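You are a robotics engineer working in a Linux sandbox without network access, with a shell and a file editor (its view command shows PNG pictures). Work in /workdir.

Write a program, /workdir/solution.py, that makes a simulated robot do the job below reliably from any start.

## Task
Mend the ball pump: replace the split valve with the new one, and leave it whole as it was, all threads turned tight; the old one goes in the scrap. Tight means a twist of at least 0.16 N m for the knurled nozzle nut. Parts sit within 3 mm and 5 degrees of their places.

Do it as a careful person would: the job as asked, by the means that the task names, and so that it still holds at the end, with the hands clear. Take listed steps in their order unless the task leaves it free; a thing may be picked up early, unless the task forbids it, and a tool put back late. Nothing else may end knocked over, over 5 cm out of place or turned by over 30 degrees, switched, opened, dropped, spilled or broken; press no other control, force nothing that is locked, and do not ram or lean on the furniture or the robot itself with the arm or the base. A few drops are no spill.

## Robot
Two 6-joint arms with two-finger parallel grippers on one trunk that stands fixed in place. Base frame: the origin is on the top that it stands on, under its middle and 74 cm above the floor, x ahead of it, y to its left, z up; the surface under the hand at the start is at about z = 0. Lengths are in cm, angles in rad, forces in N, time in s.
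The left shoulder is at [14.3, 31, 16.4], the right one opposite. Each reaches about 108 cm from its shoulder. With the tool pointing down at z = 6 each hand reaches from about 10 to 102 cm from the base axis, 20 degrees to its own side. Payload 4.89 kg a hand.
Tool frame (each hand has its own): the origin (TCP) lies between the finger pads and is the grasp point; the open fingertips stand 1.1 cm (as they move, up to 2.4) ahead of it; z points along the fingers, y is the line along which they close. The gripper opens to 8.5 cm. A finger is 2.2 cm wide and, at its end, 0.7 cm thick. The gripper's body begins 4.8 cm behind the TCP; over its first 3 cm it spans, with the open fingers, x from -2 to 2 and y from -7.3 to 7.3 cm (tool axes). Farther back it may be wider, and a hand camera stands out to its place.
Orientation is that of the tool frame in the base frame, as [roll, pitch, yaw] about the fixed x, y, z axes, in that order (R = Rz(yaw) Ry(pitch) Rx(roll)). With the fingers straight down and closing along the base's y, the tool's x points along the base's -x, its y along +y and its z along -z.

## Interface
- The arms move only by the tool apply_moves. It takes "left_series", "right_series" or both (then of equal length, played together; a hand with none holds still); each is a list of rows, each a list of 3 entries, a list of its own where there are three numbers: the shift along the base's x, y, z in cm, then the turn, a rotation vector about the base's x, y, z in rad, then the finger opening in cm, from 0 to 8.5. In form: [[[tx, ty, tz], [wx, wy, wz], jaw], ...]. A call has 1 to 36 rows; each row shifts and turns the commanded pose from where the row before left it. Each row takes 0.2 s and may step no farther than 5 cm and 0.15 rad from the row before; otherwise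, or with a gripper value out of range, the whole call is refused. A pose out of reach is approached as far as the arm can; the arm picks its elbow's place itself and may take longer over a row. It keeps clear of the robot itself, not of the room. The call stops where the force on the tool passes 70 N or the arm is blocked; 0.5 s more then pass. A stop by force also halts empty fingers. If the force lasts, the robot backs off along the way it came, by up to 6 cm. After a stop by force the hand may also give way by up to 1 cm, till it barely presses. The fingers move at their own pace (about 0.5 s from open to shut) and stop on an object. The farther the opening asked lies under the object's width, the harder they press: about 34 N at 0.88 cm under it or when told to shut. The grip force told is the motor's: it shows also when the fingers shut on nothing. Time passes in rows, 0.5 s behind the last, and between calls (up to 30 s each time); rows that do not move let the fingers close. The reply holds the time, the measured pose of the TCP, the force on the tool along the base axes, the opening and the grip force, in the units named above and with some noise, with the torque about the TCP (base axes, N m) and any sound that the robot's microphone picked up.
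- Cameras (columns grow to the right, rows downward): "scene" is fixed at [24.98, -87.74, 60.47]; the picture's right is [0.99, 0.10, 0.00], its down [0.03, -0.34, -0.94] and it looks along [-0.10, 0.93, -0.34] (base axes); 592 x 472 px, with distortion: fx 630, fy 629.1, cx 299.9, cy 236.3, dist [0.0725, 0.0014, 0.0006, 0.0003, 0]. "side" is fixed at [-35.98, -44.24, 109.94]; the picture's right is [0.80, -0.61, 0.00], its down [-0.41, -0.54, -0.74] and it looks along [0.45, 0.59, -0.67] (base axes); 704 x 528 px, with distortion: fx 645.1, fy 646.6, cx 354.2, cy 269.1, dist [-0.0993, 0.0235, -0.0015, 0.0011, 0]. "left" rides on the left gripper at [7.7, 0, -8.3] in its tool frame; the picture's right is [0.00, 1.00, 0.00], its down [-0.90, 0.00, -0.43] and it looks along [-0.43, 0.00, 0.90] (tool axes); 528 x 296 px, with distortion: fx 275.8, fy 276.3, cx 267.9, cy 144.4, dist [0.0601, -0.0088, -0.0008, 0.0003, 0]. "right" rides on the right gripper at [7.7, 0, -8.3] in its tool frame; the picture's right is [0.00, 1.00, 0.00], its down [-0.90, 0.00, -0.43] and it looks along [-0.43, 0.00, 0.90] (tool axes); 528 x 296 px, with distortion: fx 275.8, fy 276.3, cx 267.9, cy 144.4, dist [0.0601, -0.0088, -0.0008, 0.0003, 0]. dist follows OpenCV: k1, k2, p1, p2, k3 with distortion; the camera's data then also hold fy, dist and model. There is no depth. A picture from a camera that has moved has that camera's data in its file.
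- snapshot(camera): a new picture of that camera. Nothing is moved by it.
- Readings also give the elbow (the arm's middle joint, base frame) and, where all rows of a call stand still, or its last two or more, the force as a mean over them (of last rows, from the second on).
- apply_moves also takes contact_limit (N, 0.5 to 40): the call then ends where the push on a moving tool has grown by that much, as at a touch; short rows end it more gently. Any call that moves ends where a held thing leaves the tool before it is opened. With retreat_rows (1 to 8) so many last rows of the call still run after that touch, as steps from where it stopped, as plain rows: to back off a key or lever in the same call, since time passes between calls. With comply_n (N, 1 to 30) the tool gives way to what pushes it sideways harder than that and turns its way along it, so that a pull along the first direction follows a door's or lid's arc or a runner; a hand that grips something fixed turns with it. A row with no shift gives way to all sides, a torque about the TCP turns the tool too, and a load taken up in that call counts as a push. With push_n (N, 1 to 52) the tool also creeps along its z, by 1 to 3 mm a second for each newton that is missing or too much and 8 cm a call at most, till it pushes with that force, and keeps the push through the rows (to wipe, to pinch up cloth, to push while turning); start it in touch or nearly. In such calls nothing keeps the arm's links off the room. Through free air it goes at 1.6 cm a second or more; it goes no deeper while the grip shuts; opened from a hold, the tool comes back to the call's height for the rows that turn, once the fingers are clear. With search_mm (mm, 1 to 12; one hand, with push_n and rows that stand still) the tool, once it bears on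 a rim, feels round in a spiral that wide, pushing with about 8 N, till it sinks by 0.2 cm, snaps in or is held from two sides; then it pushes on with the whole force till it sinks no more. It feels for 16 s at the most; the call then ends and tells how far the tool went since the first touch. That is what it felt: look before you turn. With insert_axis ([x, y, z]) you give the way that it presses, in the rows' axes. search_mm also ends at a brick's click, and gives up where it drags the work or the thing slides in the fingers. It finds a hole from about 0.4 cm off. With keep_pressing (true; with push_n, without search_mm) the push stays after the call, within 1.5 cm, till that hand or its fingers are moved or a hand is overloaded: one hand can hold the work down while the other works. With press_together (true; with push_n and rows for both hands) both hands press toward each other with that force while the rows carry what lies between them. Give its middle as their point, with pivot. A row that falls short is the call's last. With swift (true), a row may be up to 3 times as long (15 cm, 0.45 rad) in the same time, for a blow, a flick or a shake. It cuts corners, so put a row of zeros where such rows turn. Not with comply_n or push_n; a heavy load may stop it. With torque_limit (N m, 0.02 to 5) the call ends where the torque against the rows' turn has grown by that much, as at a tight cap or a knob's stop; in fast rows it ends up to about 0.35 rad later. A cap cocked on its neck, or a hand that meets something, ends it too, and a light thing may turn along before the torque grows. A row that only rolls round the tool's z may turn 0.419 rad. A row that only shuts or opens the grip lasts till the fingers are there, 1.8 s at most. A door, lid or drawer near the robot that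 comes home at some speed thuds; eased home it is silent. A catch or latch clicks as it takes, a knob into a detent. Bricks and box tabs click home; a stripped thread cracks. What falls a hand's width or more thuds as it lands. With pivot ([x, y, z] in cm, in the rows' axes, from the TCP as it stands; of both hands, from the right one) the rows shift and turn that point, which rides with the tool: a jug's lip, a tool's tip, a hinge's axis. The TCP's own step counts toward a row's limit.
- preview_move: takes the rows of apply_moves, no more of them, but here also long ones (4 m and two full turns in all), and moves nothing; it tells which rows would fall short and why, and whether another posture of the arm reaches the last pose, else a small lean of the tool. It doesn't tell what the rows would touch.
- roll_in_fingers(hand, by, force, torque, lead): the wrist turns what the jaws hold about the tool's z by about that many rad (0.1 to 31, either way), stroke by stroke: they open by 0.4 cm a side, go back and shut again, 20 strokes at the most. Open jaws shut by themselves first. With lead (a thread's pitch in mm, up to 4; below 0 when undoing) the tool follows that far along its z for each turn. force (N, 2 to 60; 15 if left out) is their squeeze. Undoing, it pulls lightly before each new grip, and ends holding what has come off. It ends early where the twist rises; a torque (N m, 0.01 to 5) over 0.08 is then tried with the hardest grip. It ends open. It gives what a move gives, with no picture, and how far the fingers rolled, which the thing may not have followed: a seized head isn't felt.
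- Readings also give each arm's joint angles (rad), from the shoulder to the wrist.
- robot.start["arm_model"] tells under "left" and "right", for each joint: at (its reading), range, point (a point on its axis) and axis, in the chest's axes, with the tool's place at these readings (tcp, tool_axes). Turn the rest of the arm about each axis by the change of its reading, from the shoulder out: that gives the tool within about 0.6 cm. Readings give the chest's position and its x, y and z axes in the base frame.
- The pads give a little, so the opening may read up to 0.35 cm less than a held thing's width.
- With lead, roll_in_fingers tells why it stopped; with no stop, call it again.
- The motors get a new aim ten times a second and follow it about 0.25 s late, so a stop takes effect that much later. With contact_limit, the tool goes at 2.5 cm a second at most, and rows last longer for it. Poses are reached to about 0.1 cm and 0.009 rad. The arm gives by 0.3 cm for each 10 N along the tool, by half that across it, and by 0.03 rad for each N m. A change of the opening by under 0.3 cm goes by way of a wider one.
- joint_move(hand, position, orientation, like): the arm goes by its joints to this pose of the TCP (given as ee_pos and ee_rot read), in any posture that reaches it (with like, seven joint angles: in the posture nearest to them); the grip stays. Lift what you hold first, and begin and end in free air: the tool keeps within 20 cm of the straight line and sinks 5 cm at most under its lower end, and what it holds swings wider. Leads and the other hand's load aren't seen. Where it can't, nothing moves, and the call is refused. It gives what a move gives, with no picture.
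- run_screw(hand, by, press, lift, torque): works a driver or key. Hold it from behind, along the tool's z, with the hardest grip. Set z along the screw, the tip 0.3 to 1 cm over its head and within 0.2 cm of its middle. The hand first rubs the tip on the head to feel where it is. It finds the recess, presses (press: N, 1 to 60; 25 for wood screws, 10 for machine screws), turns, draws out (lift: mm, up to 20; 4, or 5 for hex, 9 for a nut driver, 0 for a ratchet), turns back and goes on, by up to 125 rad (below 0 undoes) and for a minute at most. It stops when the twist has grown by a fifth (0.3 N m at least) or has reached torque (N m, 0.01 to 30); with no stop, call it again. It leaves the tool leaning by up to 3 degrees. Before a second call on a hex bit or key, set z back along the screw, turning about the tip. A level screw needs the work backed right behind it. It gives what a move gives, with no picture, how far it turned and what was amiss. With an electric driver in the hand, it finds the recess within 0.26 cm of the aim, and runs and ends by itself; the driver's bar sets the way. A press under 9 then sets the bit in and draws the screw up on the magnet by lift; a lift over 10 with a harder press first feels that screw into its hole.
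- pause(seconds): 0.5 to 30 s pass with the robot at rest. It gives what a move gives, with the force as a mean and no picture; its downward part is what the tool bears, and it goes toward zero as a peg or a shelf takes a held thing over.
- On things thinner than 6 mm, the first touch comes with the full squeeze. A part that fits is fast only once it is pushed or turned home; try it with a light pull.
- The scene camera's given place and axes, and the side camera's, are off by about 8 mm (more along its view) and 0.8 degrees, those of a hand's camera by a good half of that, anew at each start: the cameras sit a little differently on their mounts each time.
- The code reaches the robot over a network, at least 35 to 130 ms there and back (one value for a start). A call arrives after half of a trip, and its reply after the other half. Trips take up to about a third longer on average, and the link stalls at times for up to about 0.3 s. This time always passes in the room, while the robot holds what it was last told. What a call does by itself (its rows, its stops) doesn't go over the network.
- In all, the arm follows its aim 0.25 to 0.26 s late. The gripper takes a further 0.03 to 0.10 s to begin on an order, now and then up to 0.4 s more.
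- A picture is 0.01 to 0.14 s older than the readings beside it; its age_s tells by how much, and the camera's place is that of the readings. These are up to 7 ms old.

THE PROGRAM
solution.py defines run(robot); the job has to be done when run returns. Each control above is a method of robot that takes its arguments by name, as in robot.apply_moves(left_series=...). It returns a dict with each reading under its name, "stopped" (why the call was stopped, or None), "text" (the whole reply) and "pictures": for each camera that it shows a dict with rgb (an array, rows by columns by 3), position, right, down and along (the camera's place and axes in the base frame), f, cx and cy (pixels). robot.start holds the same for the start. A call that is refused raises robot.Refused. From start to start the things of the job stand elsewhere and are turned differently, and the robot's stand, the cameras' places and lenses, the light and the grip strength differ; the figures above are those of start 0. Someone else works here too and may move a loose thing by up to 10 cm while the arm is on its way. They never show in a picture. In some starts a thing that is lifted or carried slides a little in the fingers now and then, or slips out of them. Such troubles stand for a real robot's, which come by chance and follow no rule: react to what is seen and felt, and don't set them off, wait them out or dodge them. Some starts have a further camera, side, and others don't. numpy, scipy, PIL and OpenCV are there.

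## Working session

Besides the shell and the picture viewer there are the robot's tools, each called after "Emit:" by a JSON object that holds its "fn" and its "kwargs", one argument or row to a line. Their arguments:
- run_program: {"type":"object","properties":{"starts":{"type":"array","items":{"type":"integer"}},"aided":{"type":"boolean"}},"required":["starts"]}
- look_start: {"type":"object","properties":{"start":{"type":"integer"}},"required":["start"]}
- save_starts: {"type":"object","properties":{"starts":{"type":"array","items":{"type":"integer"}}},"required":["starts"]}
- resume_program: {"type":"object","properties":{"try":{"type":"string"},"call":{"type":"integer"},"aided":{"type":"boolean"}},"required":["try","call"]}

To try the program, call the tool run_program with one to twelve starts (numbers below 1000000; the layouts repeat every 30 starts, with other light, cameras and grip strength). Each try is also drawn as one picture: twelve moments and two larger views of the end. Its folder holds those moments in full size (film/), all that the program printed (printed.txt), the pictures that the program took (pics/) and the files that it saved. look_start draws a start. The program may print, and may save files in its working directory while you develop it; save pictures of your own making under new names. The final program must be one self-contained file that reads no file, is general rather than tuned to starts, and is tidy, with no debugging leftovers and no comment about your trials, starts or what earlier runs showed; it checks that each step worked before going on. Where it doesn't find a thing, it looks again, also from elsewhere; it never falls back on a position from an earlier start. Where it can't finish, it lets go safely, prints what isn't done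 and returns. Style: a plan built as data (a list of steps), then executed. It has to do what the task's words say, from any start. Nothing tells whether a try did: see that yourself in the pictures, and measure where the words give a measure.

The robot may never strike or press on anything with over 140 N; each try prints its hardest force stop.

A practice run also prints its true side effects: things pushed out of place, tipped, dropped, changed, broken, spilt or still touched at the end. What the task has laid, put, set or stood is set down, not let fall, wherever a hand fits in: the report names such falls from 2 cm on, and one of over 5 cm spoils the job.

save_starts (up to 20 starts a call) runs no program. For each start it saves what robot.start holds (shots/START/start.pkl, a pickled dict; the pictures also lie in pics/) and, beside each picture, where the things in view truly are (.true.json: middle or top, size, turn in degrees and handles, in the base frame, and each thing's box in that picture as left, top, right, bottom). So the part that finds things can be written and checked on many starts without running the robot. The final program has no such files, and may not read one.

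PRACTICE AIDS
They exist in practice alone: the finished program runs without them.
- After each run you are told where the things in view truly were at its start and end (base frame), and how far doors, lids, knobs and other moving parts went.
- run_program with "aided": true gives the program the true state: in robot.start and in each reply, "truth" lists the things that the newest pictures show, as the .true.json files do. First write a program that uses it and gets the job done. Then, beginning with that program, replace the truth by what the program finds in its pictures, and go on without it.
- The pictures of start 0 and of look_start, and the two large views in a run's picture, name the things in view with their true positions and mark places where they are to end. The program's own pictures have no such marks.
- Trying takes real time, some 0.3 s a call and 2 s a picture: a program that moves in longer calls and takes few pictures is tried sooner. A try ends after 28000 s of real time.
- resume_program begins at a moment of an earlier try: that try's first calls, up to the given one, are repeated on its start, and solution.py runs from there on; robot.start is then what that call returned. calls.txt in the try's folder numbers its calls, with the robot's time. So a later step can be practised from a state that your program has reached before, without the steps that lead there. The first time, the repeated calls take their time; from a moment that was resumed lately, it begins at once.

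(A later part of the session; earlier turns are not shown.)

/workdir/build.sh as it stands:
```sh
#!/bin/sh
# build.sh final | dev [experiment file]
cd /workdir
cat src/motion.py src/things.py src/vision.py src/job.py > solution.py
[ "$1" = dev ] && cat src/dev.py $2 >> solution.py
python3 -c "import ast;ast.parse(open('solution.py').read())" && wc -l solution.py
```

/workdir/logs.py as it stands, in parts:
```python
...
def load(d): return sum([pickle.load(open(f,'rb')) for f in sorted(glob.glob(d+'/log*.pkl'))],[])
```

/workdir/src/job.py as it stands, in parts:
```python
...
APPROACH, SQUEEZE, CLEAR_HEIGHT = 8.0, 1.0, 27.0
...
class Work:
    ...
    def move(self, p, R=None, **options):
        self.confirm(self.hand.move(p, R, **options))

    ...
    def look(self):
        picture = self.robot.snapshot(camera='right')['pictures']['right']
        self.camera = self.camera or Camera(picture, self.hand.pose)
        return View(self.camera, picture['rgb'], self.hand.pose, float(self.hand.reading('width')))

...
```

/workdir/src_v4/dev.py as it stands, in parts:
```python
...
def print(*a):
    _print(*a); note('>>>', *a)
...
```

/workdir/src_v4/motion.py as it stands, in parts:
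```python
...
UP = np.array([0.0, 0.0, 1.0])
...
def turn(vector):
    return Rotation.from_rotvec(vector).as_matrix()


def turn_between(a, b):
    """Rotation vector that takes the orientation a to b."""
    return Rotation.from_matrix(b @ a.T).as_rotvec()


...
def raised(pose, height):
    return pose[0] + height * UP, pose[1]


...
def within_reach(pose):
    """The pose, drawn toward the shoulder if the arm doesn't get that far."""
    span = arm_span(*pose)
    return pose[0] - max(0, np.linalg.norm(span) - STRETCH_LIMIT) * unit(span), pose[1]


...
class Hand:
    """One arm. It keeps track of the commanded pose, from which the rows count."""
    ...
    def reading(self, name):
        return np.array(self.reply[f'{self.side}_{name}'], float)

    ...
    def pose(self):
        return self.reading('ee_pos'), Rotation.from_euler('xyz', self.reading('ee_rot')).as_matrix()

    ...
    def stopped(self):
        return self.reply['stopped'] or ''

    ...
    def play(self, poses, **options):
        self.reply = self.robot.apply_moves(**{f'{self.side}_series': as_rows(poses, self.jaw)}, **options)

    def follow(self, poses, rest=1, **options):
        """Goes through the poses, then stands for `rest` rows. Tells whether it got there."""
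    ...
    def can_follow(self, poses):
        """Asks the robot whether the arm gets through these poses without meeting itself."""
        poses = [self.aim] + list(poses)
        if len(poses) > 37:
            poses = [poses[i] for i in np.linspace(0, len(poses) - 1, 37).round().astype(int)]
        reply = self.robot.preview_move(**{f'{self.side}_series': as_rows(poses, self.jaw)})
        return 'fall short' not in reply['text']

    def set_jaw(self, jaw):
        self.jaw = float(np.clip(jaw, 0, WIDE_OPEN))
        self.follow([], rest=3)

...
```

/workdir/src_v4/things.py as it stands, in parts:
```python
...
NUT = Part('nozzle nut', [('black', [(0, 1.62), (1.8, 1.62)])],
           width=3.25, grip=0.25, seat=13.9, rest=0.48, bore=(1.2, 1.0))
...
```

View /workdir/v/a.png

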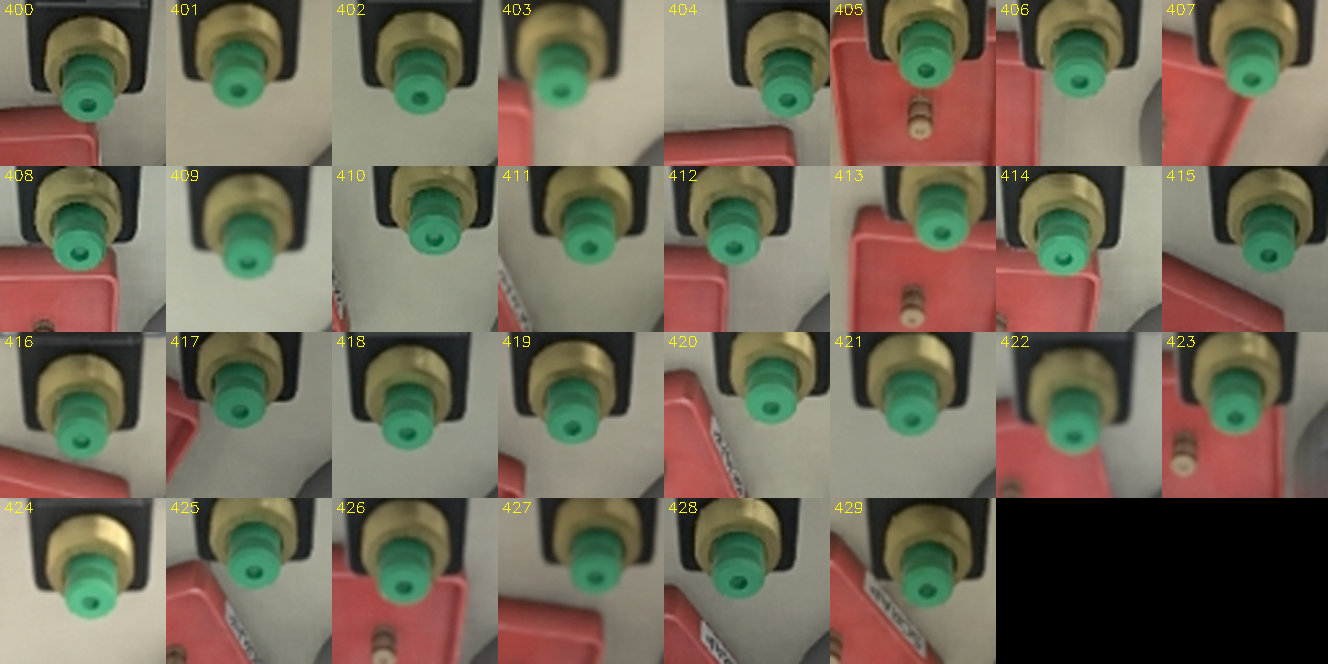

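View /workdir/runs/043_start420/film.png

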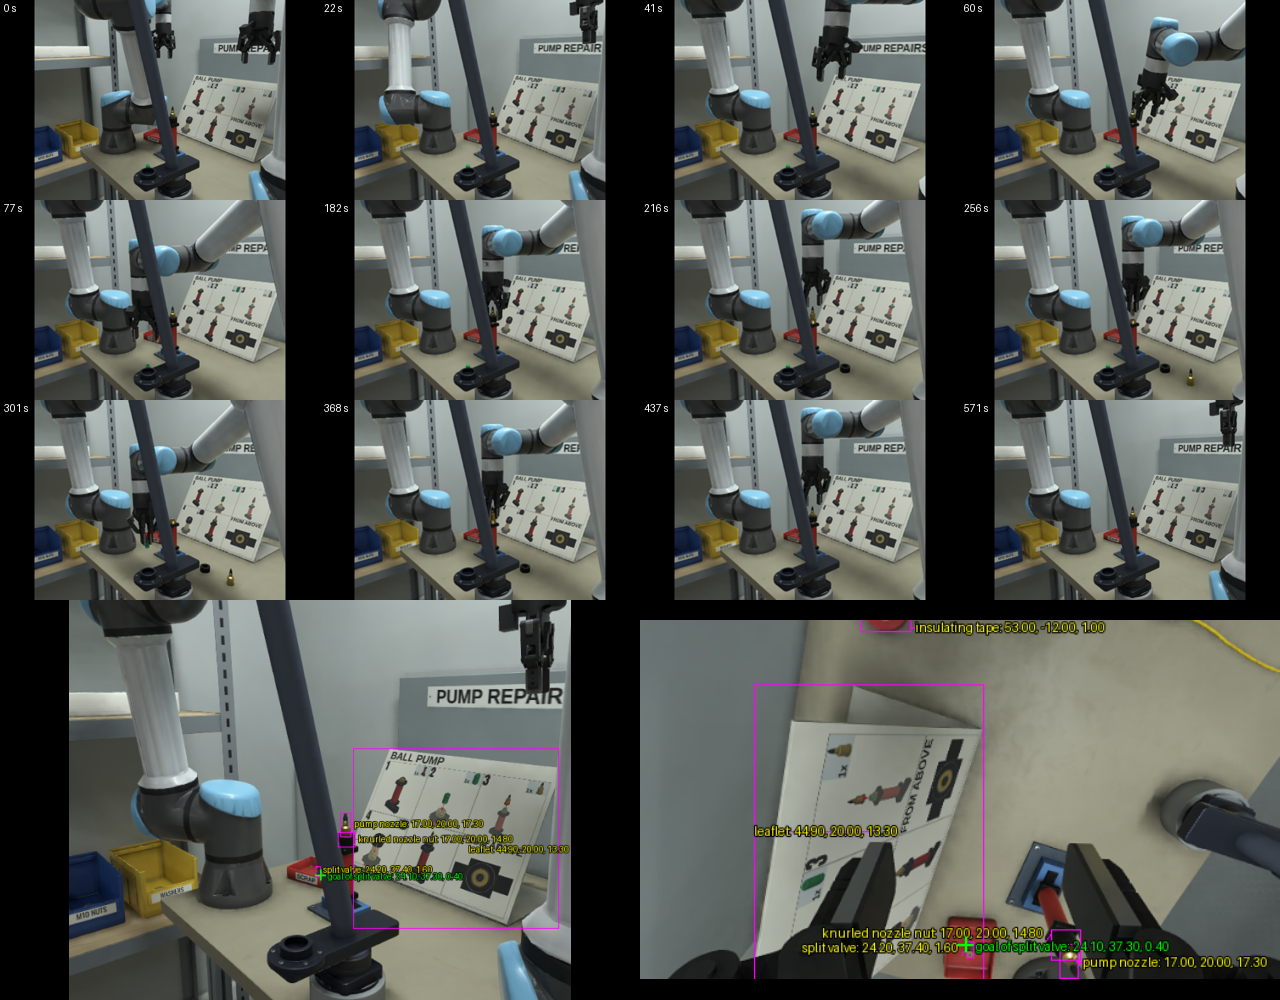

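```bash
cd /workdir && sed -n 60,221p runs/043_start420/calls.txt | sed 's/apply_moves/mv/;s/preview_move/pv/;s/snapshot/PIC/' | tr '\n' ';'; echo; python3 - <<'E'
import glob,json,numpy as np
for f in sorted(glob.glob('runs/043_start420/pics/*_right.json')):
    j=json.load(open(f)); print(f.split('/')[-1], np.round(j['position'],1), np.round(j['along'],2), j.get('clock',''))
E
```

```text
60 215.7 s mv;61 215.8 s PIC;62 217.1 s mv;63 219.1 s mv;64 220.5 s mv;65 221.9 s mv;66 222.7 s pv;67 228.6 s mv;68 228.6 s PIC;69 230.1 s mv;70 233.4 s mv;71 234.8 s mv;72 236.8 s mv;73 236.9 s pv;74 241.8 s mv;75 241.8 s PIC;76 242.8 s pv;77 246.2 s mv;78 246.2 s PIC;79 246.4 s pv;80 249.4 s mv;81 249.5 s PIC;82 250.9 s mv;83 252.8 s mv;84 254.2 s mv;85 255.6 s mv;86 255.9 s pv;87 259.3 s mv;88 259.4 s PIC;89 261.2 s mv;90 264.5 s mv;91 265.9 s mv;92 267.9 s mv;93 268.1 s pv;94 269.9 s mv;95 270.0 s PIC;96 270.3 s pv;97 273.7 s mv;98 273.8 s PIC;99 274.1 s pv;100 278.6 s mv;101 278.6 s PIC;102 280.3 s pv;103 285.3 s mv;104 285.4 s PIC;105 285.7 s pv;106 289.1 s mv;107 289.2 s PIC;108 290.0 s pv;109 291.8 s mv;110 291.9 s PIC;111 293.3 s mv;112 293.4 s PIC;113 294.4 s mv;114 296.2 s mv;115 297.6 s mv;116 298.6 s mv;117 300.2 s mv;118 301.2 s mv;119 301.4 s pv;120 304.6 s mv;121 304.7 s PIC;122 306.4 s mv;123 309.7 s mv;124 311.1 s mv;125 313.1 s mv;126 313.2 s pv;127 315.6 s mv;128 315.7 s PIC;129 316.9 s pv;130 321.3 s mv;131 322.3 s mv;132 322.4 s PIC;133 323.7 s pv;134 327.1 s mv;135 327.2 s PIC;136 328.4 s pv;137 331.4 s mv;138 332.4 s mv;139 332.5 s PIC;140 333.9 s mv;141 334.0 s PIC;142 335.1 s mv;143 336.1 s mv;144 337.7 s mv;145 339.1 s mv;146 340.1 s mv;147 341.6 s mv;148 341.9 s pv;149 346.3 s mv;150 346.4 s PIC;151 348.1 s mv;152 350.4 s mv;153 368.2 s mv;154 370.0 s mv;155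 372.0 s mv;156 373.0 s mv;157 373.2 s pv;158 375.4 s mv;159 376.4 s mv;160 376.5 s PIC;161 378.0 s pv;162 381.6 s mv;163 381.7 s PIC;164 382.5 s pv;165 385.9 s mv;166 386.0 s PIC;167 387.0 s pv;168 390.6 s mv;169 390.7 s PIC;170 392.1 s mv;171 393.1 s mv;172 393.2 s PIC;173 394.2 s mv;174 395.2 s mv;175 396.8 s mv;176 398.2 s mv;177 399.2 s mv;178 400.8 s mv;179 401.8 s mv;180 402.1 s pv;181 406.1 s mv;182 406.2 s PIC;183 408.0 s mv;184 414.8 s mv;185 433.4 s mv;186 435.2 s mv;187 437.2 s mv;188 438.2 s mv;189 440.2 s mv;190 441.6 s mv;191 443.6 s mv;192 443.8 s pv;193 446.0 s mv;194 447.0 s mv;195 447.0 s PIC;196 447.9 s pv;197 451.3 s mv;198 451.3 s PIC;199 453.1 s mv;200 455.0 s mv;201 456.4 s mv;202 457.5 s mv;203 507.4 s roll_in_fingers;204 544.6 s roll_in_fingers;205 546.0 s mv;206 548.0 s mv;207 548.2 s pv;208 550.4 s mv;209 550.5 s PIC;210 551.2 s pv;211 554.6 s mv;212 555.6 s mv;213 555.7 s PIC;214 555.9 s pv;215 558.3 s mv;216 558.4 s PIC;217 558.9 s pv;218 562.3 s mv;219 562.3 s PIC;220 570.5 s mv;221 571.2 s mv;
000_right.json [31.1  1.8 43.7] [ 0.43  0.   -0.9 ] 
013_right.json [16.1 18.  50.6] [ 0.04  0.   -1.  ] 
015_right.json [ 4.1 20.5 40.3] [ 0.39 -0.   -0.92] 
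018_right.json [16.5  1.9 38.8] [-0.    0.52 -0.85] 
020_right.json [28.8 20.4 40. ] [-0.39  0.   -0.92] 
023_right.json [19.5 25.9 41.4] [-0.12 -0.21 -0.97] 
027_right.json [31.7 19.2 26.9] [-0.55 -0.   -0.83] 
030_right.json [16.3  2.5 25.3] [ 0.    0.64 -0.77] 
035_right.json [ 2.4 20.6 26.9] [ 0.55  0.   -0.83] 
039_right.json [16.4  7.2 30.9] [-0.    0.71 -0.7 ] 
043_right.json [-3.3 14.  21.2] [ 0.39  0.22 -0.89] 
046_right.json [ 3.3  9.8 21.3] [ 0.    0.45 -0.9 ] 
050_right.json [14.9 12.4 29.1] [ 0.11  0.41 -0.9 ] 
060_right.json [14.8 12.4 26. ] [ 0.11  0.42 -0.9 ] 
066_right.json [15.1 -0.8 16.7] [ 0.22  0.37 -0.9 ] 
075_right.json [16.6  7.2 30.9] [ 0.    0.71 -0.7 ] 
079_right.json [15.  12.3 30.4] [ 0.11  0.41 -0.9 ] 
087_right.json [13.5 -9.7 17.1] [ 0.3  0.3 -0.9] 
095_right.json [16.4  7.2 30.9] [-0.    0.71 -0.7 ] 
098_right.json [23.5 30.7 32.8] [-0.    0.29 -0.96] 
101_right.json [15.  12.6 30.1] [ 0.11  0.41 -0.9 ] 
109_right.json [22.1 29.4 22.4] [ 0.11  0.42 -0.9 ] 
117_right.json [19.8 30.5 21.4] [ 0.22  0.38 -0.9 ] 
120_right.json [27.5 30.1 21.4] [-0.22  0.39 -0.9 ] 
123_right.json [16.4  7.1 30.8] [ 0.    0.71 -0.7 ] 
127_right.json [-3.1 14.1 21.4] [ 0.38  0.22 -0.9 ] 
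130_right.json [ 3.3  9.6 21.3] [-0.    0.44 -0.9 ] 
133_right.json [ 2.2 11.8 20.8] [ 0.09  0.32 -0.94] 
135_right.json [ 2.3 11.5 16.1] [ 0.09  0.32 -0.94] 
145_right.json [15.1 13.5 30.3] [ 0.09  0.33 -0.94] 
152_right.json [16.3  7.  31. ] [ 0.    0.71 -0.7 ] 
157_right.json [ 14.7 -10.5  21.2] [ 0.22  0.39 -0.9 ] 
160_right.json [11.1 -3.5 21.2] [ 0.45  0.   -0.9 ] 
164_right.json [13.7 -9.6 19.2] [ 0.3  0.3 -0.9] 
166_right.json [13.5 -9.6 14.3] [ 0.3  0.3 -0.9] 
176_right.json [14.9 12.4 30.1] [ 0.11  0.42 -0.9 ] 
187_right.json [16.3  6.9 30.8] [-0.01  0.71 -0.7 ] 
190_right.json [14.7 -0.7 21.2] [ 0.22  0.39 -0.89] 
193_right.json [11.   6.3 21.1] [ 0.45  0.01 -0.9 ] 
197_right.json [15.  -0.8 18.7] [ 0.22  0.37 -0.9 ] 
200_right.json [15.  -1.  13.8] [ 0.22  0.37 -0.9 ] 
210_right.json [15.1 12.6 33.6] [ 0.11  0.41 -0.9 ] 
225_right.json [16.4  7.2 31.1] [ 0.    0.71 -0.7 ] 
228_right.json [11.5 14.4 29.6] [ 0.3   0.31 -0.9 ] 
241_right.json [16.3  7.2 30.9] [-0.    0.71 -0.7 ] 
245_right.json [20.2 31.5 33. ] [ 0.14  0.25 -0.96] 
248_right.json [19.8 30.7 21.4] [ 0.22  0.39 -0.9 ] 
251_right.json [27.6 30.3 21.2] [-0.22  0.39 -0.9 ] 
```

```bash
cd /workdir && cp solution.py solution_final_043.py.bak && rm -rf src_v5 && cp -r src src_v5 && grep -l -i -E "torque_limit|ft_torque" e*.py x*.py; ls -t e*.py | head -3; for f in $(grep -l -i -E "ft_torque" e*.py x*.py | tail -3); do echo "== $f"; cat $f; done; echo ==dev; sed -n 1,200p src/dev.py | tail -50
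```

```text
e17.py
e16.py
e15.py
==dev
    return str(x)
_depth = [0]
def _wrap(name, f, skip=0, enter=False):
    def g(*a, **k):
        if enter: note('  ' * _depth[0] + name, *[_short(x) for x in a[skip:]])
        _depth[0] += 1; t = _time.process_time()
        try: r = f(*a, **k)
        finally: _depth[0] -= 1
        if not enter: note('  ' * _depth[0] + name, *[_short(x) for x in a[skip:]], '->', _short(r), '(%.1fs)' % (_time.process_time() - t))
        return r
    return g
for _n in ('find_plate', 'find_tray', 'find_leaflet', 'check_place', 'sight_part', 'leads_in', 'sight_pump', 'nozzle_lift', 'is_bare', 'shows_dimple', 'calibrate'):
    globals()[_n] = _wrap(_n, globals()[_n], 1)
for _n in ('inspect', 'find', 'pick_up', 'set_down', 'take_off', 'unscrew', 'recover', 'lower', 'let_go'):
    setattr(Work, _n, _wrap(_n, getattr(Work, _n), 1, True))
PLAN[:] = [s._replace(action=_wrap('STEP ' + s.task, s.action, 9, True)) for s in PLAN]
def _patch(cls, name, after):
    f = getattr(cls, name)
    def g(self, *a, **k):
        r = f(self, *a, **k); after(self, r, *a, **k); return r
    setattr(cls, name, g)
_TN = {'split valve': 'split valve', 'new valve': 'valve', 'nozzle': 'pump nozzle', 'nozzle nut': 'knurled nozzle nut'}
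def _look(self):
    reply = self.robot.snapshot(camera='right'); picture = reply['pictures']['right']
    self.camera = self.camera or Camera(picture, self.hand.pose)
    b = self.bench; self.truth = {t['name']: t for t in reply.get('truth') or []}
    _LOG.append(dict(tag=__import__('sys')._getframe(1).f_code.co_name + '<' + __import__('sys')._getframe(2).f_code.co_name, pic=picture, truth=reply.get('truth'), pose=self.hand.pose,
                     jaw=float(self.hand.reading('width')), held=self.held and self.held.name, hold=self.hold and tuple(self.hold), mount=(self.camera.place, self.camera.axes), table=self.camera.table,
                     bench=dict(plate=b.plate, pump=b.pump, stack=[p.name for p in b.stack], tray=b.tray, leaflet=b.leaflet)))
    note('  ' * _depth[0] + 'PIC', len(_LOG) - 1, _LOG[-1]['tag'], self.hand.pose[0], *['| %s %s t%d' % (n, self.truth[t]['centre'], self.truth[t]['tilt']) for n, t in _TN.items() if t in self.truth and self.truth[t]['centre'][2] < 12])
    return View(self.camera, picture['rgb'], self.hand.pose, float(self.hand.reading('width')))
Work.look = _look
def _hold(self, r, *a):
    t = self.truth.get(_TN[self.held.name]); p, R = self.hand.pose
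    note('  ' * _depth[0] + 'hold', self.held.name, self.hold.foot, 'lean %.2f' % self.upright_lean(), 'w', self.hand.reading('width'), 'err', (self.held.middle(self.held_place((p, R))) - t['centre']) @ R if t else '')
_patch(Work, 'check_hold', _hold); _patch(Work, 'close_on', _hold)
_patch(Work, '__init__', lambda self, r, *a: _W.append(self))
_patch(Work, 'touch_down', lambda self, r, z, *a: note('  ' * _depth[0] + 'touch', r, self.hand.pose[0], 'foot', self.held_place(self.hand.pose).foot))
_patch(Work, 'choose', lambda self, r, o, but=None, *a: note('  ' * _depth[0] + 'choose cost %.2f heading %.2f lean %.2f jaw %.1f room %.1f' % (o[r].cost, yaw_of(o[r].stops[0][1][:, 1]) - np.pi / 2, np.arcsin(-o[r].stops[0][1][2, 0]), o[r].jaw, self.room_for(o[r], self.bench.obstacles(but)))))
_patch(Hand, 'feel_in', lambda self, r, *a: note('  ' * _depth[0] + 'feel', self.pose[0], self.stopped[30:130]))
_patch(Hand, 'roll', lambda self, r, **k: note('  ' * _depth[0] + 'roll', self.reply.get('fingers rolled'), self.pose[0], self.reading('width'), self.stopped))
_patch(Hand, 'follow', lambda self, r, *a, **k: None if r or k.get('contact_limit') or k.get('push_n') else note('FOLLOW FAILED', self.side, self.pose[0], self.stopped, self.reply['text'][-300:].replace('\n', ' ')))
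_run = run
def run(robot):
    t = _time.time()
    try: globals().get('experiment', _run)(robot)
    except Exception:
        print(_tb.format_exc()[-900:])
    finally:
        [_pickle.dump(_LOG[k:k + 70], open('log%s.pkl' % (k // 70 or ''), 'wb')) for k in range(0, len(_LOG), 70)]; note('real', _time.time() - t)
```

```bash
cd /workdir && grep -l -E "torque" e*.py x*.py flip*.py drop.py stall.py; for f in e15.py e16.py e17.py; do echo "== $f"; cat $f; done; head -30 src/dev.py
```

```text
e13.py
e8.py
x1.py
flip.py
flipv.py
stall.py
== e15.py
from ed import *
sub(V, '''def leads_in(views, bench, part, reach):''', '''def agreed_place(part, first, second):
    """The place on which two sightings agree, if any. The part may have come to rest on top of something."""
    middles = [part.middle(place) for _, place in (first, second)]
    slopes = [(view.eye - middle) / (view.eye - middle)[2] for (view, _), middle in zip((first, second), middles)]
    miss, spread, place = middles[0] - middles[1], slopes[1] - slopes[0], second[1]
    higher = miss @ spread / (spread @ spread + 0.003)
    if abs(place.axis @ first[1].axis) < 0.9:
        return None
    if 1.2 < higher < 4 and np.linalg.norm(miss - higher * spread) < 0.3:
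        return Place(place.foot + higher * slopes[1], place.axis)
    return place if apart(*middles) < 0.7 else None


def leads_in(views, bench, part, reach):''')
sub(J, '''                if before and apart(part.middle(place), spot) < 0.7 and abs(place.axis @ before[1].axis) > 0.9:
                    return [before, (view, place)]
''', '''                agreed = before and agreed_place(part, before, (view, place))
                if agreed:
                    return [before, (view, agreed)]
''')
sub(J, '''    unreached = PLAN[PLAN.index(due[0]):] if due else []
    undone = [step.task for step in PLAN if step in unreached or not step.done(work)]
''', '''    unreached = PLAN[PLAN.index(due[0]):-1] if due else []
    if due and not work.held:
        attempt(work, Work.withdraw)
    undone = [step.task for step in PLAN if step in unreached or not step.done(work)]
''')
== e16.py
from ed import *
sub(J, '''        for place in leads_in(overviews[:4], bench, NEW_VALVE, WORKING_RANGE)[:1]:
            bench.loose[NEW_VALVE] = place
        self.find(NEW_VALVE)
''', '''        if NEW_VALVE not in bench.stack:
            for place in leads_in(overviews[:4], bench, NEW_VALVE, WORKING_RANGE)[:1]:
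                bench.loose[NEW_VALVE] = place
            self.find(NEW_VALVE)
''')
== e17.py
from ed import *
sub(M, 'from collections import Counter, namedtuple\n', '''"""Mends the ball pump: nut and nozzle off, split valve into the scrap, new valve in, nozzle on, nut tight.

The right arm does the work and its camera the seeing; the left arm only gets out of the way. The camera is
calibrated on the screws of the pump's plate, and things are found by matching painted models of them with its
pictures. PLAN, at the end, lists the steps, each with the check that tells whether it is done.
Lengths are in cm, angles in rad, forces in N.
"""
from collections import Counter, namedtuple
''')
sub(T, '''        blocks = self.tall_things() + [column(self.pump, part.radius, part.seat + part.height + 0.6) for part in self.stack]
        return [block.outline() for block in blocks]
''', '''        mounted = [column(self.pump, part.radius, part.seat + part.height + 0.6) for part in self.stack]
        return [block.outline() for block in self.tall_things() + mounted]
''')
sub(T, '''                middle = part.middle(place)
                reach = part.radius if posture(place) != 'lying' else max(part.radius, part.height / 2)
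                blocks.append(column(middle, reach, middle[2] + (part.height / 2 if posture(place) != 'lying' else part.radius)))
''', '''                middle, across, up = part.middle(place), part.radius, part.height / 2
                if posture(place) == 'lying':
                    across, up = max(across, up), across
                blocks.append(column(middle, across, middle[2] + up))
''')
sub(V, '''        count, labels, stats, _ = cv2.connectedComponentsWithStats(cv2.morphologyEx(mask, cv2.MORPH_CLOSE, np.ones((3, 3))))
''', '''        mask = cv2.morphologyEx(mask, cv2.MORPH_CLOSE, np.ones((3, 3)))
        count, labels, stats, _ = cv2.connectedComponentsWithStats(mask)
''')
sub(V, '''            features.append((view.eye, view.rays([key.pt for key in keys]), np.sqrt(looks / looks.sum(axis=1)[:, None])))
''', '''            looks = np.sqrt(looks / looks.sum(axis=1)[:, None])
            features.append((view.eye, view.rays([key.pt for key in keys]), looks))
''')
sub(J, '''    ways = [(cost + 3 * abs(lean) + 12 * skew + 6 * abs(shift) + 3 * bool(rise), 2.4 * skew, (heading, lean, shift, rise))
            for (cost, heading, skew), lean, shift, rise in product(headings, LEANS, (0, 0.6, -0.6), rises)]
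''', '''    ways = []
    for (cost, heading, skew), lean, shift, rise in product(headings, LEANS, (0, 0.6, -0.6), rises):
        cost += 3 * abs(lean) + 12 * skew + 6 * abs(shift) + 3 * bool(rise)
        ways.append((cost, 2.4 * skew, (heading, lean, shift, rise)))
''')
sub(J, '''        if self.surveyed:
            self.inspect()
''', '''        if self.surveyed:
            self.inspect()

    def give_up(self):
        """Lowers what is still held onto whatever is under it, and takes the hand away."""
        if self.held:
            self.touch_down(0)
            self.let_go()
        self.withdraw()
''')
between(J, '''    unreached = PLAN[''', '''split valve is in the scrap.')''', '''    if not due:
        unreached = []
    else:
        unreached = PLAN[PLAN.index(due[0]):-1]
        any(attempt(work, Work.give_up) for _ in range(2))
    undone = [step.task for step in PLAN if step in unreached or not step.done(work)]
    print(f'Not done: {"; ".join(undone)}.' if undone else 'The pump is mended and the ''')


# ================= development only
import pickle as _pickle, time as _time, traceback as _tb
np.set_printoptions(precision=2, suppress=True, linewidth=200)
_out = open('out.txt', 'w'); _LOG = []; _W = []; _print = print
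def note(*a):
    _print('%6.1f' % (_W[0].hand.reply['clock'] if _W else 0), *a, file=_out, flush=True)
def print(*a):
    _print(*a); note('>>>', *a)
def _short(x):
    if isinstance(x, Part): return x.name
    if isinstance(x, Place): return 'Place(%s %s)' % (x.foot, x.axis)
    if isinstance(x, float): return '%.2f' % x
    if isinstance(x, (list, tuple)): return '[' + ', '.join(_short(q) for q in x[:4]) + ']'
    if isinstance(x, np.ndarray) and x.size > 6: return '#'
    if isinstance(x, (View, Bench, Camera)): return ''
    return str(x)
_depth = [0]
def _wrap(name, f, skip=0, enter=False):
    def g(*a, **k):
        if enter: note('  ' * _depth[0] + name, *[_short(x) for x in a[skip:]])
        _depth[0] += 1; t = _time.process_time()
        try: r = f(*a, **k)
        finally: _depth[0] -= 1
        if not enter: note('  ' * _depth[0] + name, *[_short(x) for x in a[skip:]], '->', _short(r), '(%.1fs)' % (_time.process_time() - t))
        return r
    return g
for _n in ('find_plate', 'find_tray', 'find_leaflet', 'check_place', 'sight_part', 'leads_in', 'sight_pump', 'nozzle_lift', 'is_bare', 'shows_dimple', 'calibrate'):
    globals()[_n] = _wrap(_n, globals()[_n], 1)
```

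```bash
cd /workdir && cat x1.py; echo; grep -l -i "torque_limit" runs/*/solution.py | head; for f in $(grep -l -i "torque_limit" runs/*/solution.py | tail -1); do sed -n '/^def experiment/,$p' $f; cat $(dirname $f)/printed.txt | head -30; done; sed -n 195,215p runs/043_start428/calls.txt >/dev/null; for s in 042_start419 043_start428 043_start420 043_start421 043_start429; do grep roll runs/$s/calls.txt | tail -2; done
```

```text
def experiment(robot):
    h = Hand(robot, 'right'); p, R = h.aim
    def tell(tag):
        r = robot.snapshot(camera='right'); t = {q['name']: q for q in r['truth']}
        print(tag, h.pose[0], h.reading('force'), h.reading('width'), h.stopped[:80], [(n[:12], t[n]['centre'], t[n]['tilt']) for n in ('knurled nozzle nut', 'pump nozzle') if n in t])
    tell('start')
    h.set_jaw(2.25); tell('closed')
    h.move(p + 0.8 * UP, step=0.3); tell('lifted')
    h.move(p, step=0.2); h.set_jaw(5); tell('back')
    print(h.roll(by=2.5, lead=1.6, force=30, torque=0.25)); tell('in')
    print(h.roll(by=-7, force=30)); tell('out')
    h.move(p, R); h.set_jaw(2.25); h.move(p + 0.8 * UP, step=0.3); tell('lifted')

224 514.1 s roll_in_fingers
225 559.0 s roll_in_fingers
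274 617.5 s roll_in_fingers
275 654.2 s roll_in_fingers
203 507.4 s roll_in_fingers
204 544.6 s roll_in_fingers
409 877.1 s roll_in_fingers
410 921.4 s roll_in_fingers
195 465.2 s roll_in_fingers
196 510.3 s roll_in_fingers
```

```bash
cd /workdir && cat > xm.py <<'E'

def experiment(robot):
    h = Hand(robot, 'right')
    def tell(tag):
        print(tag, 'pos', h.pose[0], 'aim', h.aim[0], 'turn', turn_between(h.aim[1], h.pose[1]), 'F', h.reading('force'), 'w', h.reading('width'), h.stopped[:260])
    tell('start')
    if 'fingers rolled' in robot.start:
        h.set_jaw(0); h.follow([], rest=4); zero = h.reading('ft_torque')[2]; out = []
        for k in range(14):
            h.play([h.aim, (h.aim[0], turn(0.012 * UP) @ h.aim[1])] + [(h.aim[0], turn(0.012 * UP) @ h.aim[1])] * 3)
            h.aim = h.aim[0], turn(0.012 * UP) @ h.aim[1]
            out.append(float(h.reading('ft_torque')[2]))
        print('twist at rest', zero, 'while undoing', np.round(out, 2), 'peak %.2f' % np.abs(out).max())
        return
    h.jaw = NUT.width - SQUEEZE
    h.set_jaw(NUT.width + 1.0); tell('opened')
    print(h.move(*within_reach(raised(h.aim, 6)), step=1.5)); tell('risen'); print(h.trail[-1][0])
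E
./build.sh dev xm.py
```

```text
1793 solution.py
```

Emit:
{"fn": "resume_program", "kwargs": {
  "try": "runs/043_start420",
  "call": 185
}}

```text
start 420: the program ran to its end; ended at 438 s after 3 calls; force stops 0; side effects: none; picture: runs/044_start420/film.png
truly, at the start (base frame, cm): valve middle [3.9, 17.6, 1.2], turned 80.0 degrees; pump nozzle middle [17.0, 20.0, 17.3], turned -90.0 degrees; knurled nozzle nut middle [17.0, 20.0, 14.8], turned -90.0 degrees; scrap top [24.1, 37.3, 0.4], turned -75.0 degrees; leaflet middle [44.9, 20.0, 13.3], turned -89.0 degrees; scrap tray middle [24.1, 37.3, 1.4], turned -75.0 degrees; insulating tape middle [53.0, -12.0, 1.0], turned -90.0 degrees; pump body middle [17.0, 20.0, 7.9], turned -90.0 degrees
truly, at the end (base frame, cm): valve middle [17.0, 20.0, 14.8], turned 106.0 degrees; pump nozzle middle [16.9, 20.0, 17.3], turned -95.0 degrees; knurled nozzle nut middle [17.0, 20.0, 15.3], turned -156.0 degrees; split valve middle [24.2, 37.4, 1.6], turned -93.0 degrees; scrap top [24.1, 37.3, 0.4], turned -75.0 degrees; pump body middle [17.0, 20.0, 7.9], turned -90.0 degrees; scrap tray middle [24.1, 37.3, 1.4], turned -75.0 degrees; leaflet middle [44.9, 20.0, 13.3], turned -89.0 degrees
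start pos [16.87 19.89 17.08] aim [16.87 19.89 17.08] turn [0. 0. 0.] F [1.7 0.8 4.8] w 3.32 
opened pos [16.88 19.89 17.08] aim [16.87 19.89 17.08] turn [0. 0. 0.] F [ 0.1  0.3 -0.4] w 4.32 
False
risen pos [16.8  19.75 22.57] aim [16.8  19.75 22.57] turn [0. 0. 0.] F [-0.1 -0.3 -0.6] w 4.32 
[16.87 19.89 23.08]
```

Emit:
{"fn": "resume_program", "kwargs": {
  "try": "runs/043_start420",
  "call": 204
}}

```text
start 420: the program ran to its end; ended at 568 s after 16 calls; force stops 0; side effects: pump nut is still touched; picture: runs/045_start420/film.png
truly, at the start (base frame, cm): valve middle [3.9, 17.6, 1.2], turned 80.0 degrees; pump nozzle middle [17.0, 20.0, 17.3], turned -90.0 degrees; knurled nozzle nut middle [17.0, 20.0, 14.8], turned -90.0 degrees; scrap top [24.1, 37.3, 0.4], turned -75.0 degrees; leaflet middle [44.9, 20.0, 13.3], turned -89.0 degrees; scrap tray middle [24.1, 37.3, 1.4], turned -75.0 degrees; insulating tape middle [53.0, -12.0, 1.0], turned -90.0 degrees; pump body middle [17.0, 20.0, 7.9], turned -90.0 degrees
truly, at the end (base frame, cm): pump nozzle middle [17.0, 20.0, 17.3], turned -91.0 degrees; knurled nozzle nut middle [17.1, 20.0, 14.8], turned -141.0 degrees; split valve middle [24.2, 37.4, 1.6], turned -93.0 degrees; scrap top [24.1, 37.3, 0.4], turned -75.0 degrees; pump body middle [17.0, 20.0, 7.9], turned -90.0 degrees; scrap tray middle [24.1, 37.3, 1.4], turned -75.0 degrees; leaflet middle [44.9, 20.0, 13.3], turned -89.0 degrees
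start pos [17.11 20.02 16.65] aim [17.11 20.02 16.65] turn [0. 0. 0.] F [ 0.1 -0.5 -1. ] w 4.92 the twist at the wrist rose to the torque asked for
twist at rest 0.01 while undoing [-0.27 -0.26 -0.26 -0.25 -0.22 -0.24 -0.12 -0.21 -0.24 -0.19 -0.26 -0.19 -0.17 -0.18] peak 0.27
```

Emit:
{"fn": "resume_program", "kwargs": {
  "try": "runs/043_start428",
  "call": 275
}}

```text
start 428: the program ran to its end; ended at 676 s after 16 calls; force stops 0; side effects: pump nut is still touched; picture: runs/046_start428/film.png
truly, at the start (base frame, cm): valve middle [3.9, 9.1, 1.2], turned -79.0 degrees; pump nozzle middle [17.0, 20.0, 17.3], turned -90.0 degrees; knurled nozzle nut middle [17.0, 20.0, 14.8], turned -90.0 degrees; wiring chart middle [51.4, -45.0, 13.3], turned -90.0 degrees; insulating tape middle [53.0, -12.0, 1.0], turned -90.0 degrees
truly, at the end (base frame, cm): valve middle [17.1, 20.0, 14.8], turned -27.0 degrees; pump nozzle middle [17.1, 20.0, 17.3], turned -89.0 degrees; knurled nozzle nut middle [17.1, 20.0, 14.8], turned 178.0 degrees; split valve middle [21.7, 40.4, 1.6], turned -120.0 degrees; pump body middle [17.0, 20.0, 7.9], turned -90.0 degrees; scrap tray middle [21.5, 40.4, 1.4], turned -61.0 degrees; leaflet middle [44.2, 25.9, 13.3], turned -81.0 degrees
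start pos [17.   20.14 16.62] aim [17.   20.14 16.62] turn [0. 0. 0.] F [-0.1  0.9  0.1] w 4.9 the twist at the wrist rose to the torque asked for
twist at rest -0.01 while undoing [-0.24 -0.3  -0.26 -0.29 -0.27 -0.26 -0.26 -0.23 -0.25 -0.26 -0.19 -0.23 -0.2  -0.2 ] peak 0.30
```

Emit:
{"fn": "resume_program", "kwargs": {
  "try": "runs/043_start429",
  "call": 196
}}

```text
start 429: the program ran to its end; ended at 532 s after 16 calls; force stops 0; side effects: pump nut is still touched; picture: runs/047_start429/film.png
truly, at the start (base frame, cm): valve middle [28.3, 23.0, 1.2], turned 142.0 degrees; pump nozzle middle [17.0, 20.0, 17.3], turned -90.0 degrees; knurled nozzle nut middle [17.0, 20.0, 14.8], turned -90.0 degrees; leaflet middle [44.4, 24.0, 13.3], turned -92.0 degrees; pump body middle [17.0, 20.0, 7.9], turned -90.0 degrees; insulating tape middle [53.0, -12.0, 1.0], turned -90.0 degrees
truly, at the end (base frame, cm): valve middle [17.0, 19.9, 14.8], turned 176.0 degrees; pump nozzle middle [17.0, 19.9, 17.3], turned -96.0 degrees; knurled nozzle nut middle [17.0, 19.9, 14.8], turned -134.0 degrees; split valve middle [22.5, 36.4, 1.6], turned -93.0 degrees; scrap top [22.5, 36.2, 0.4], turned -59.0 degrees; pump body middle [17.0, 20.0, 7.9], turned -89.0 degrees; scrap tray middle [22.5, 36.2, 1.4], turned -59.0 degrees; leaflet middle [44.4, 24.0, 13.3], turned -92.0 degrees
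start pos [17.13 20.1  16.78] aim [17.13 20.1  16.78] turn [0. 0. 0.] F [0.7 0.  0.6] w 4.93 the twist at the wrist rose to the torque asked for
twist at rest -0.03 while undoing [-0.18 -0.25 -0.26 -0.3  -0.24 -0.28 -0.27 -0.27 -0.19 -0.26 -0.2  -0.18 -0.18 -0.17] peak 0.30
```

```bash
cd /workdir && ./build.sh final && md5sum solution.py solution_final_043.py.bak runs/043_start429/solution.py && grep -c -E "truth|pickle|experiment|open\(" solution.py; tail -6 solution.py
```

```text
1709 solution.py
12b8df9562e32538e1a76959b1a6156b  solution.py
12b8df9562e32538e1a76959b1a6156b  solution_final_043.py.bak
12b8df9562e32538e1a76959b1a6156b  runs/043_start429/solution.py
0

def run(robot):
    work = Work(robot)
    left_over = execute(work, PLAN)
    undone = '; '.join(step.task for step in PLAN if step in left_over or not step.done(work))
    print(f'Not done: {undone}.' if undone else 'The pump is mended and the split valve is in the scrap.')
```

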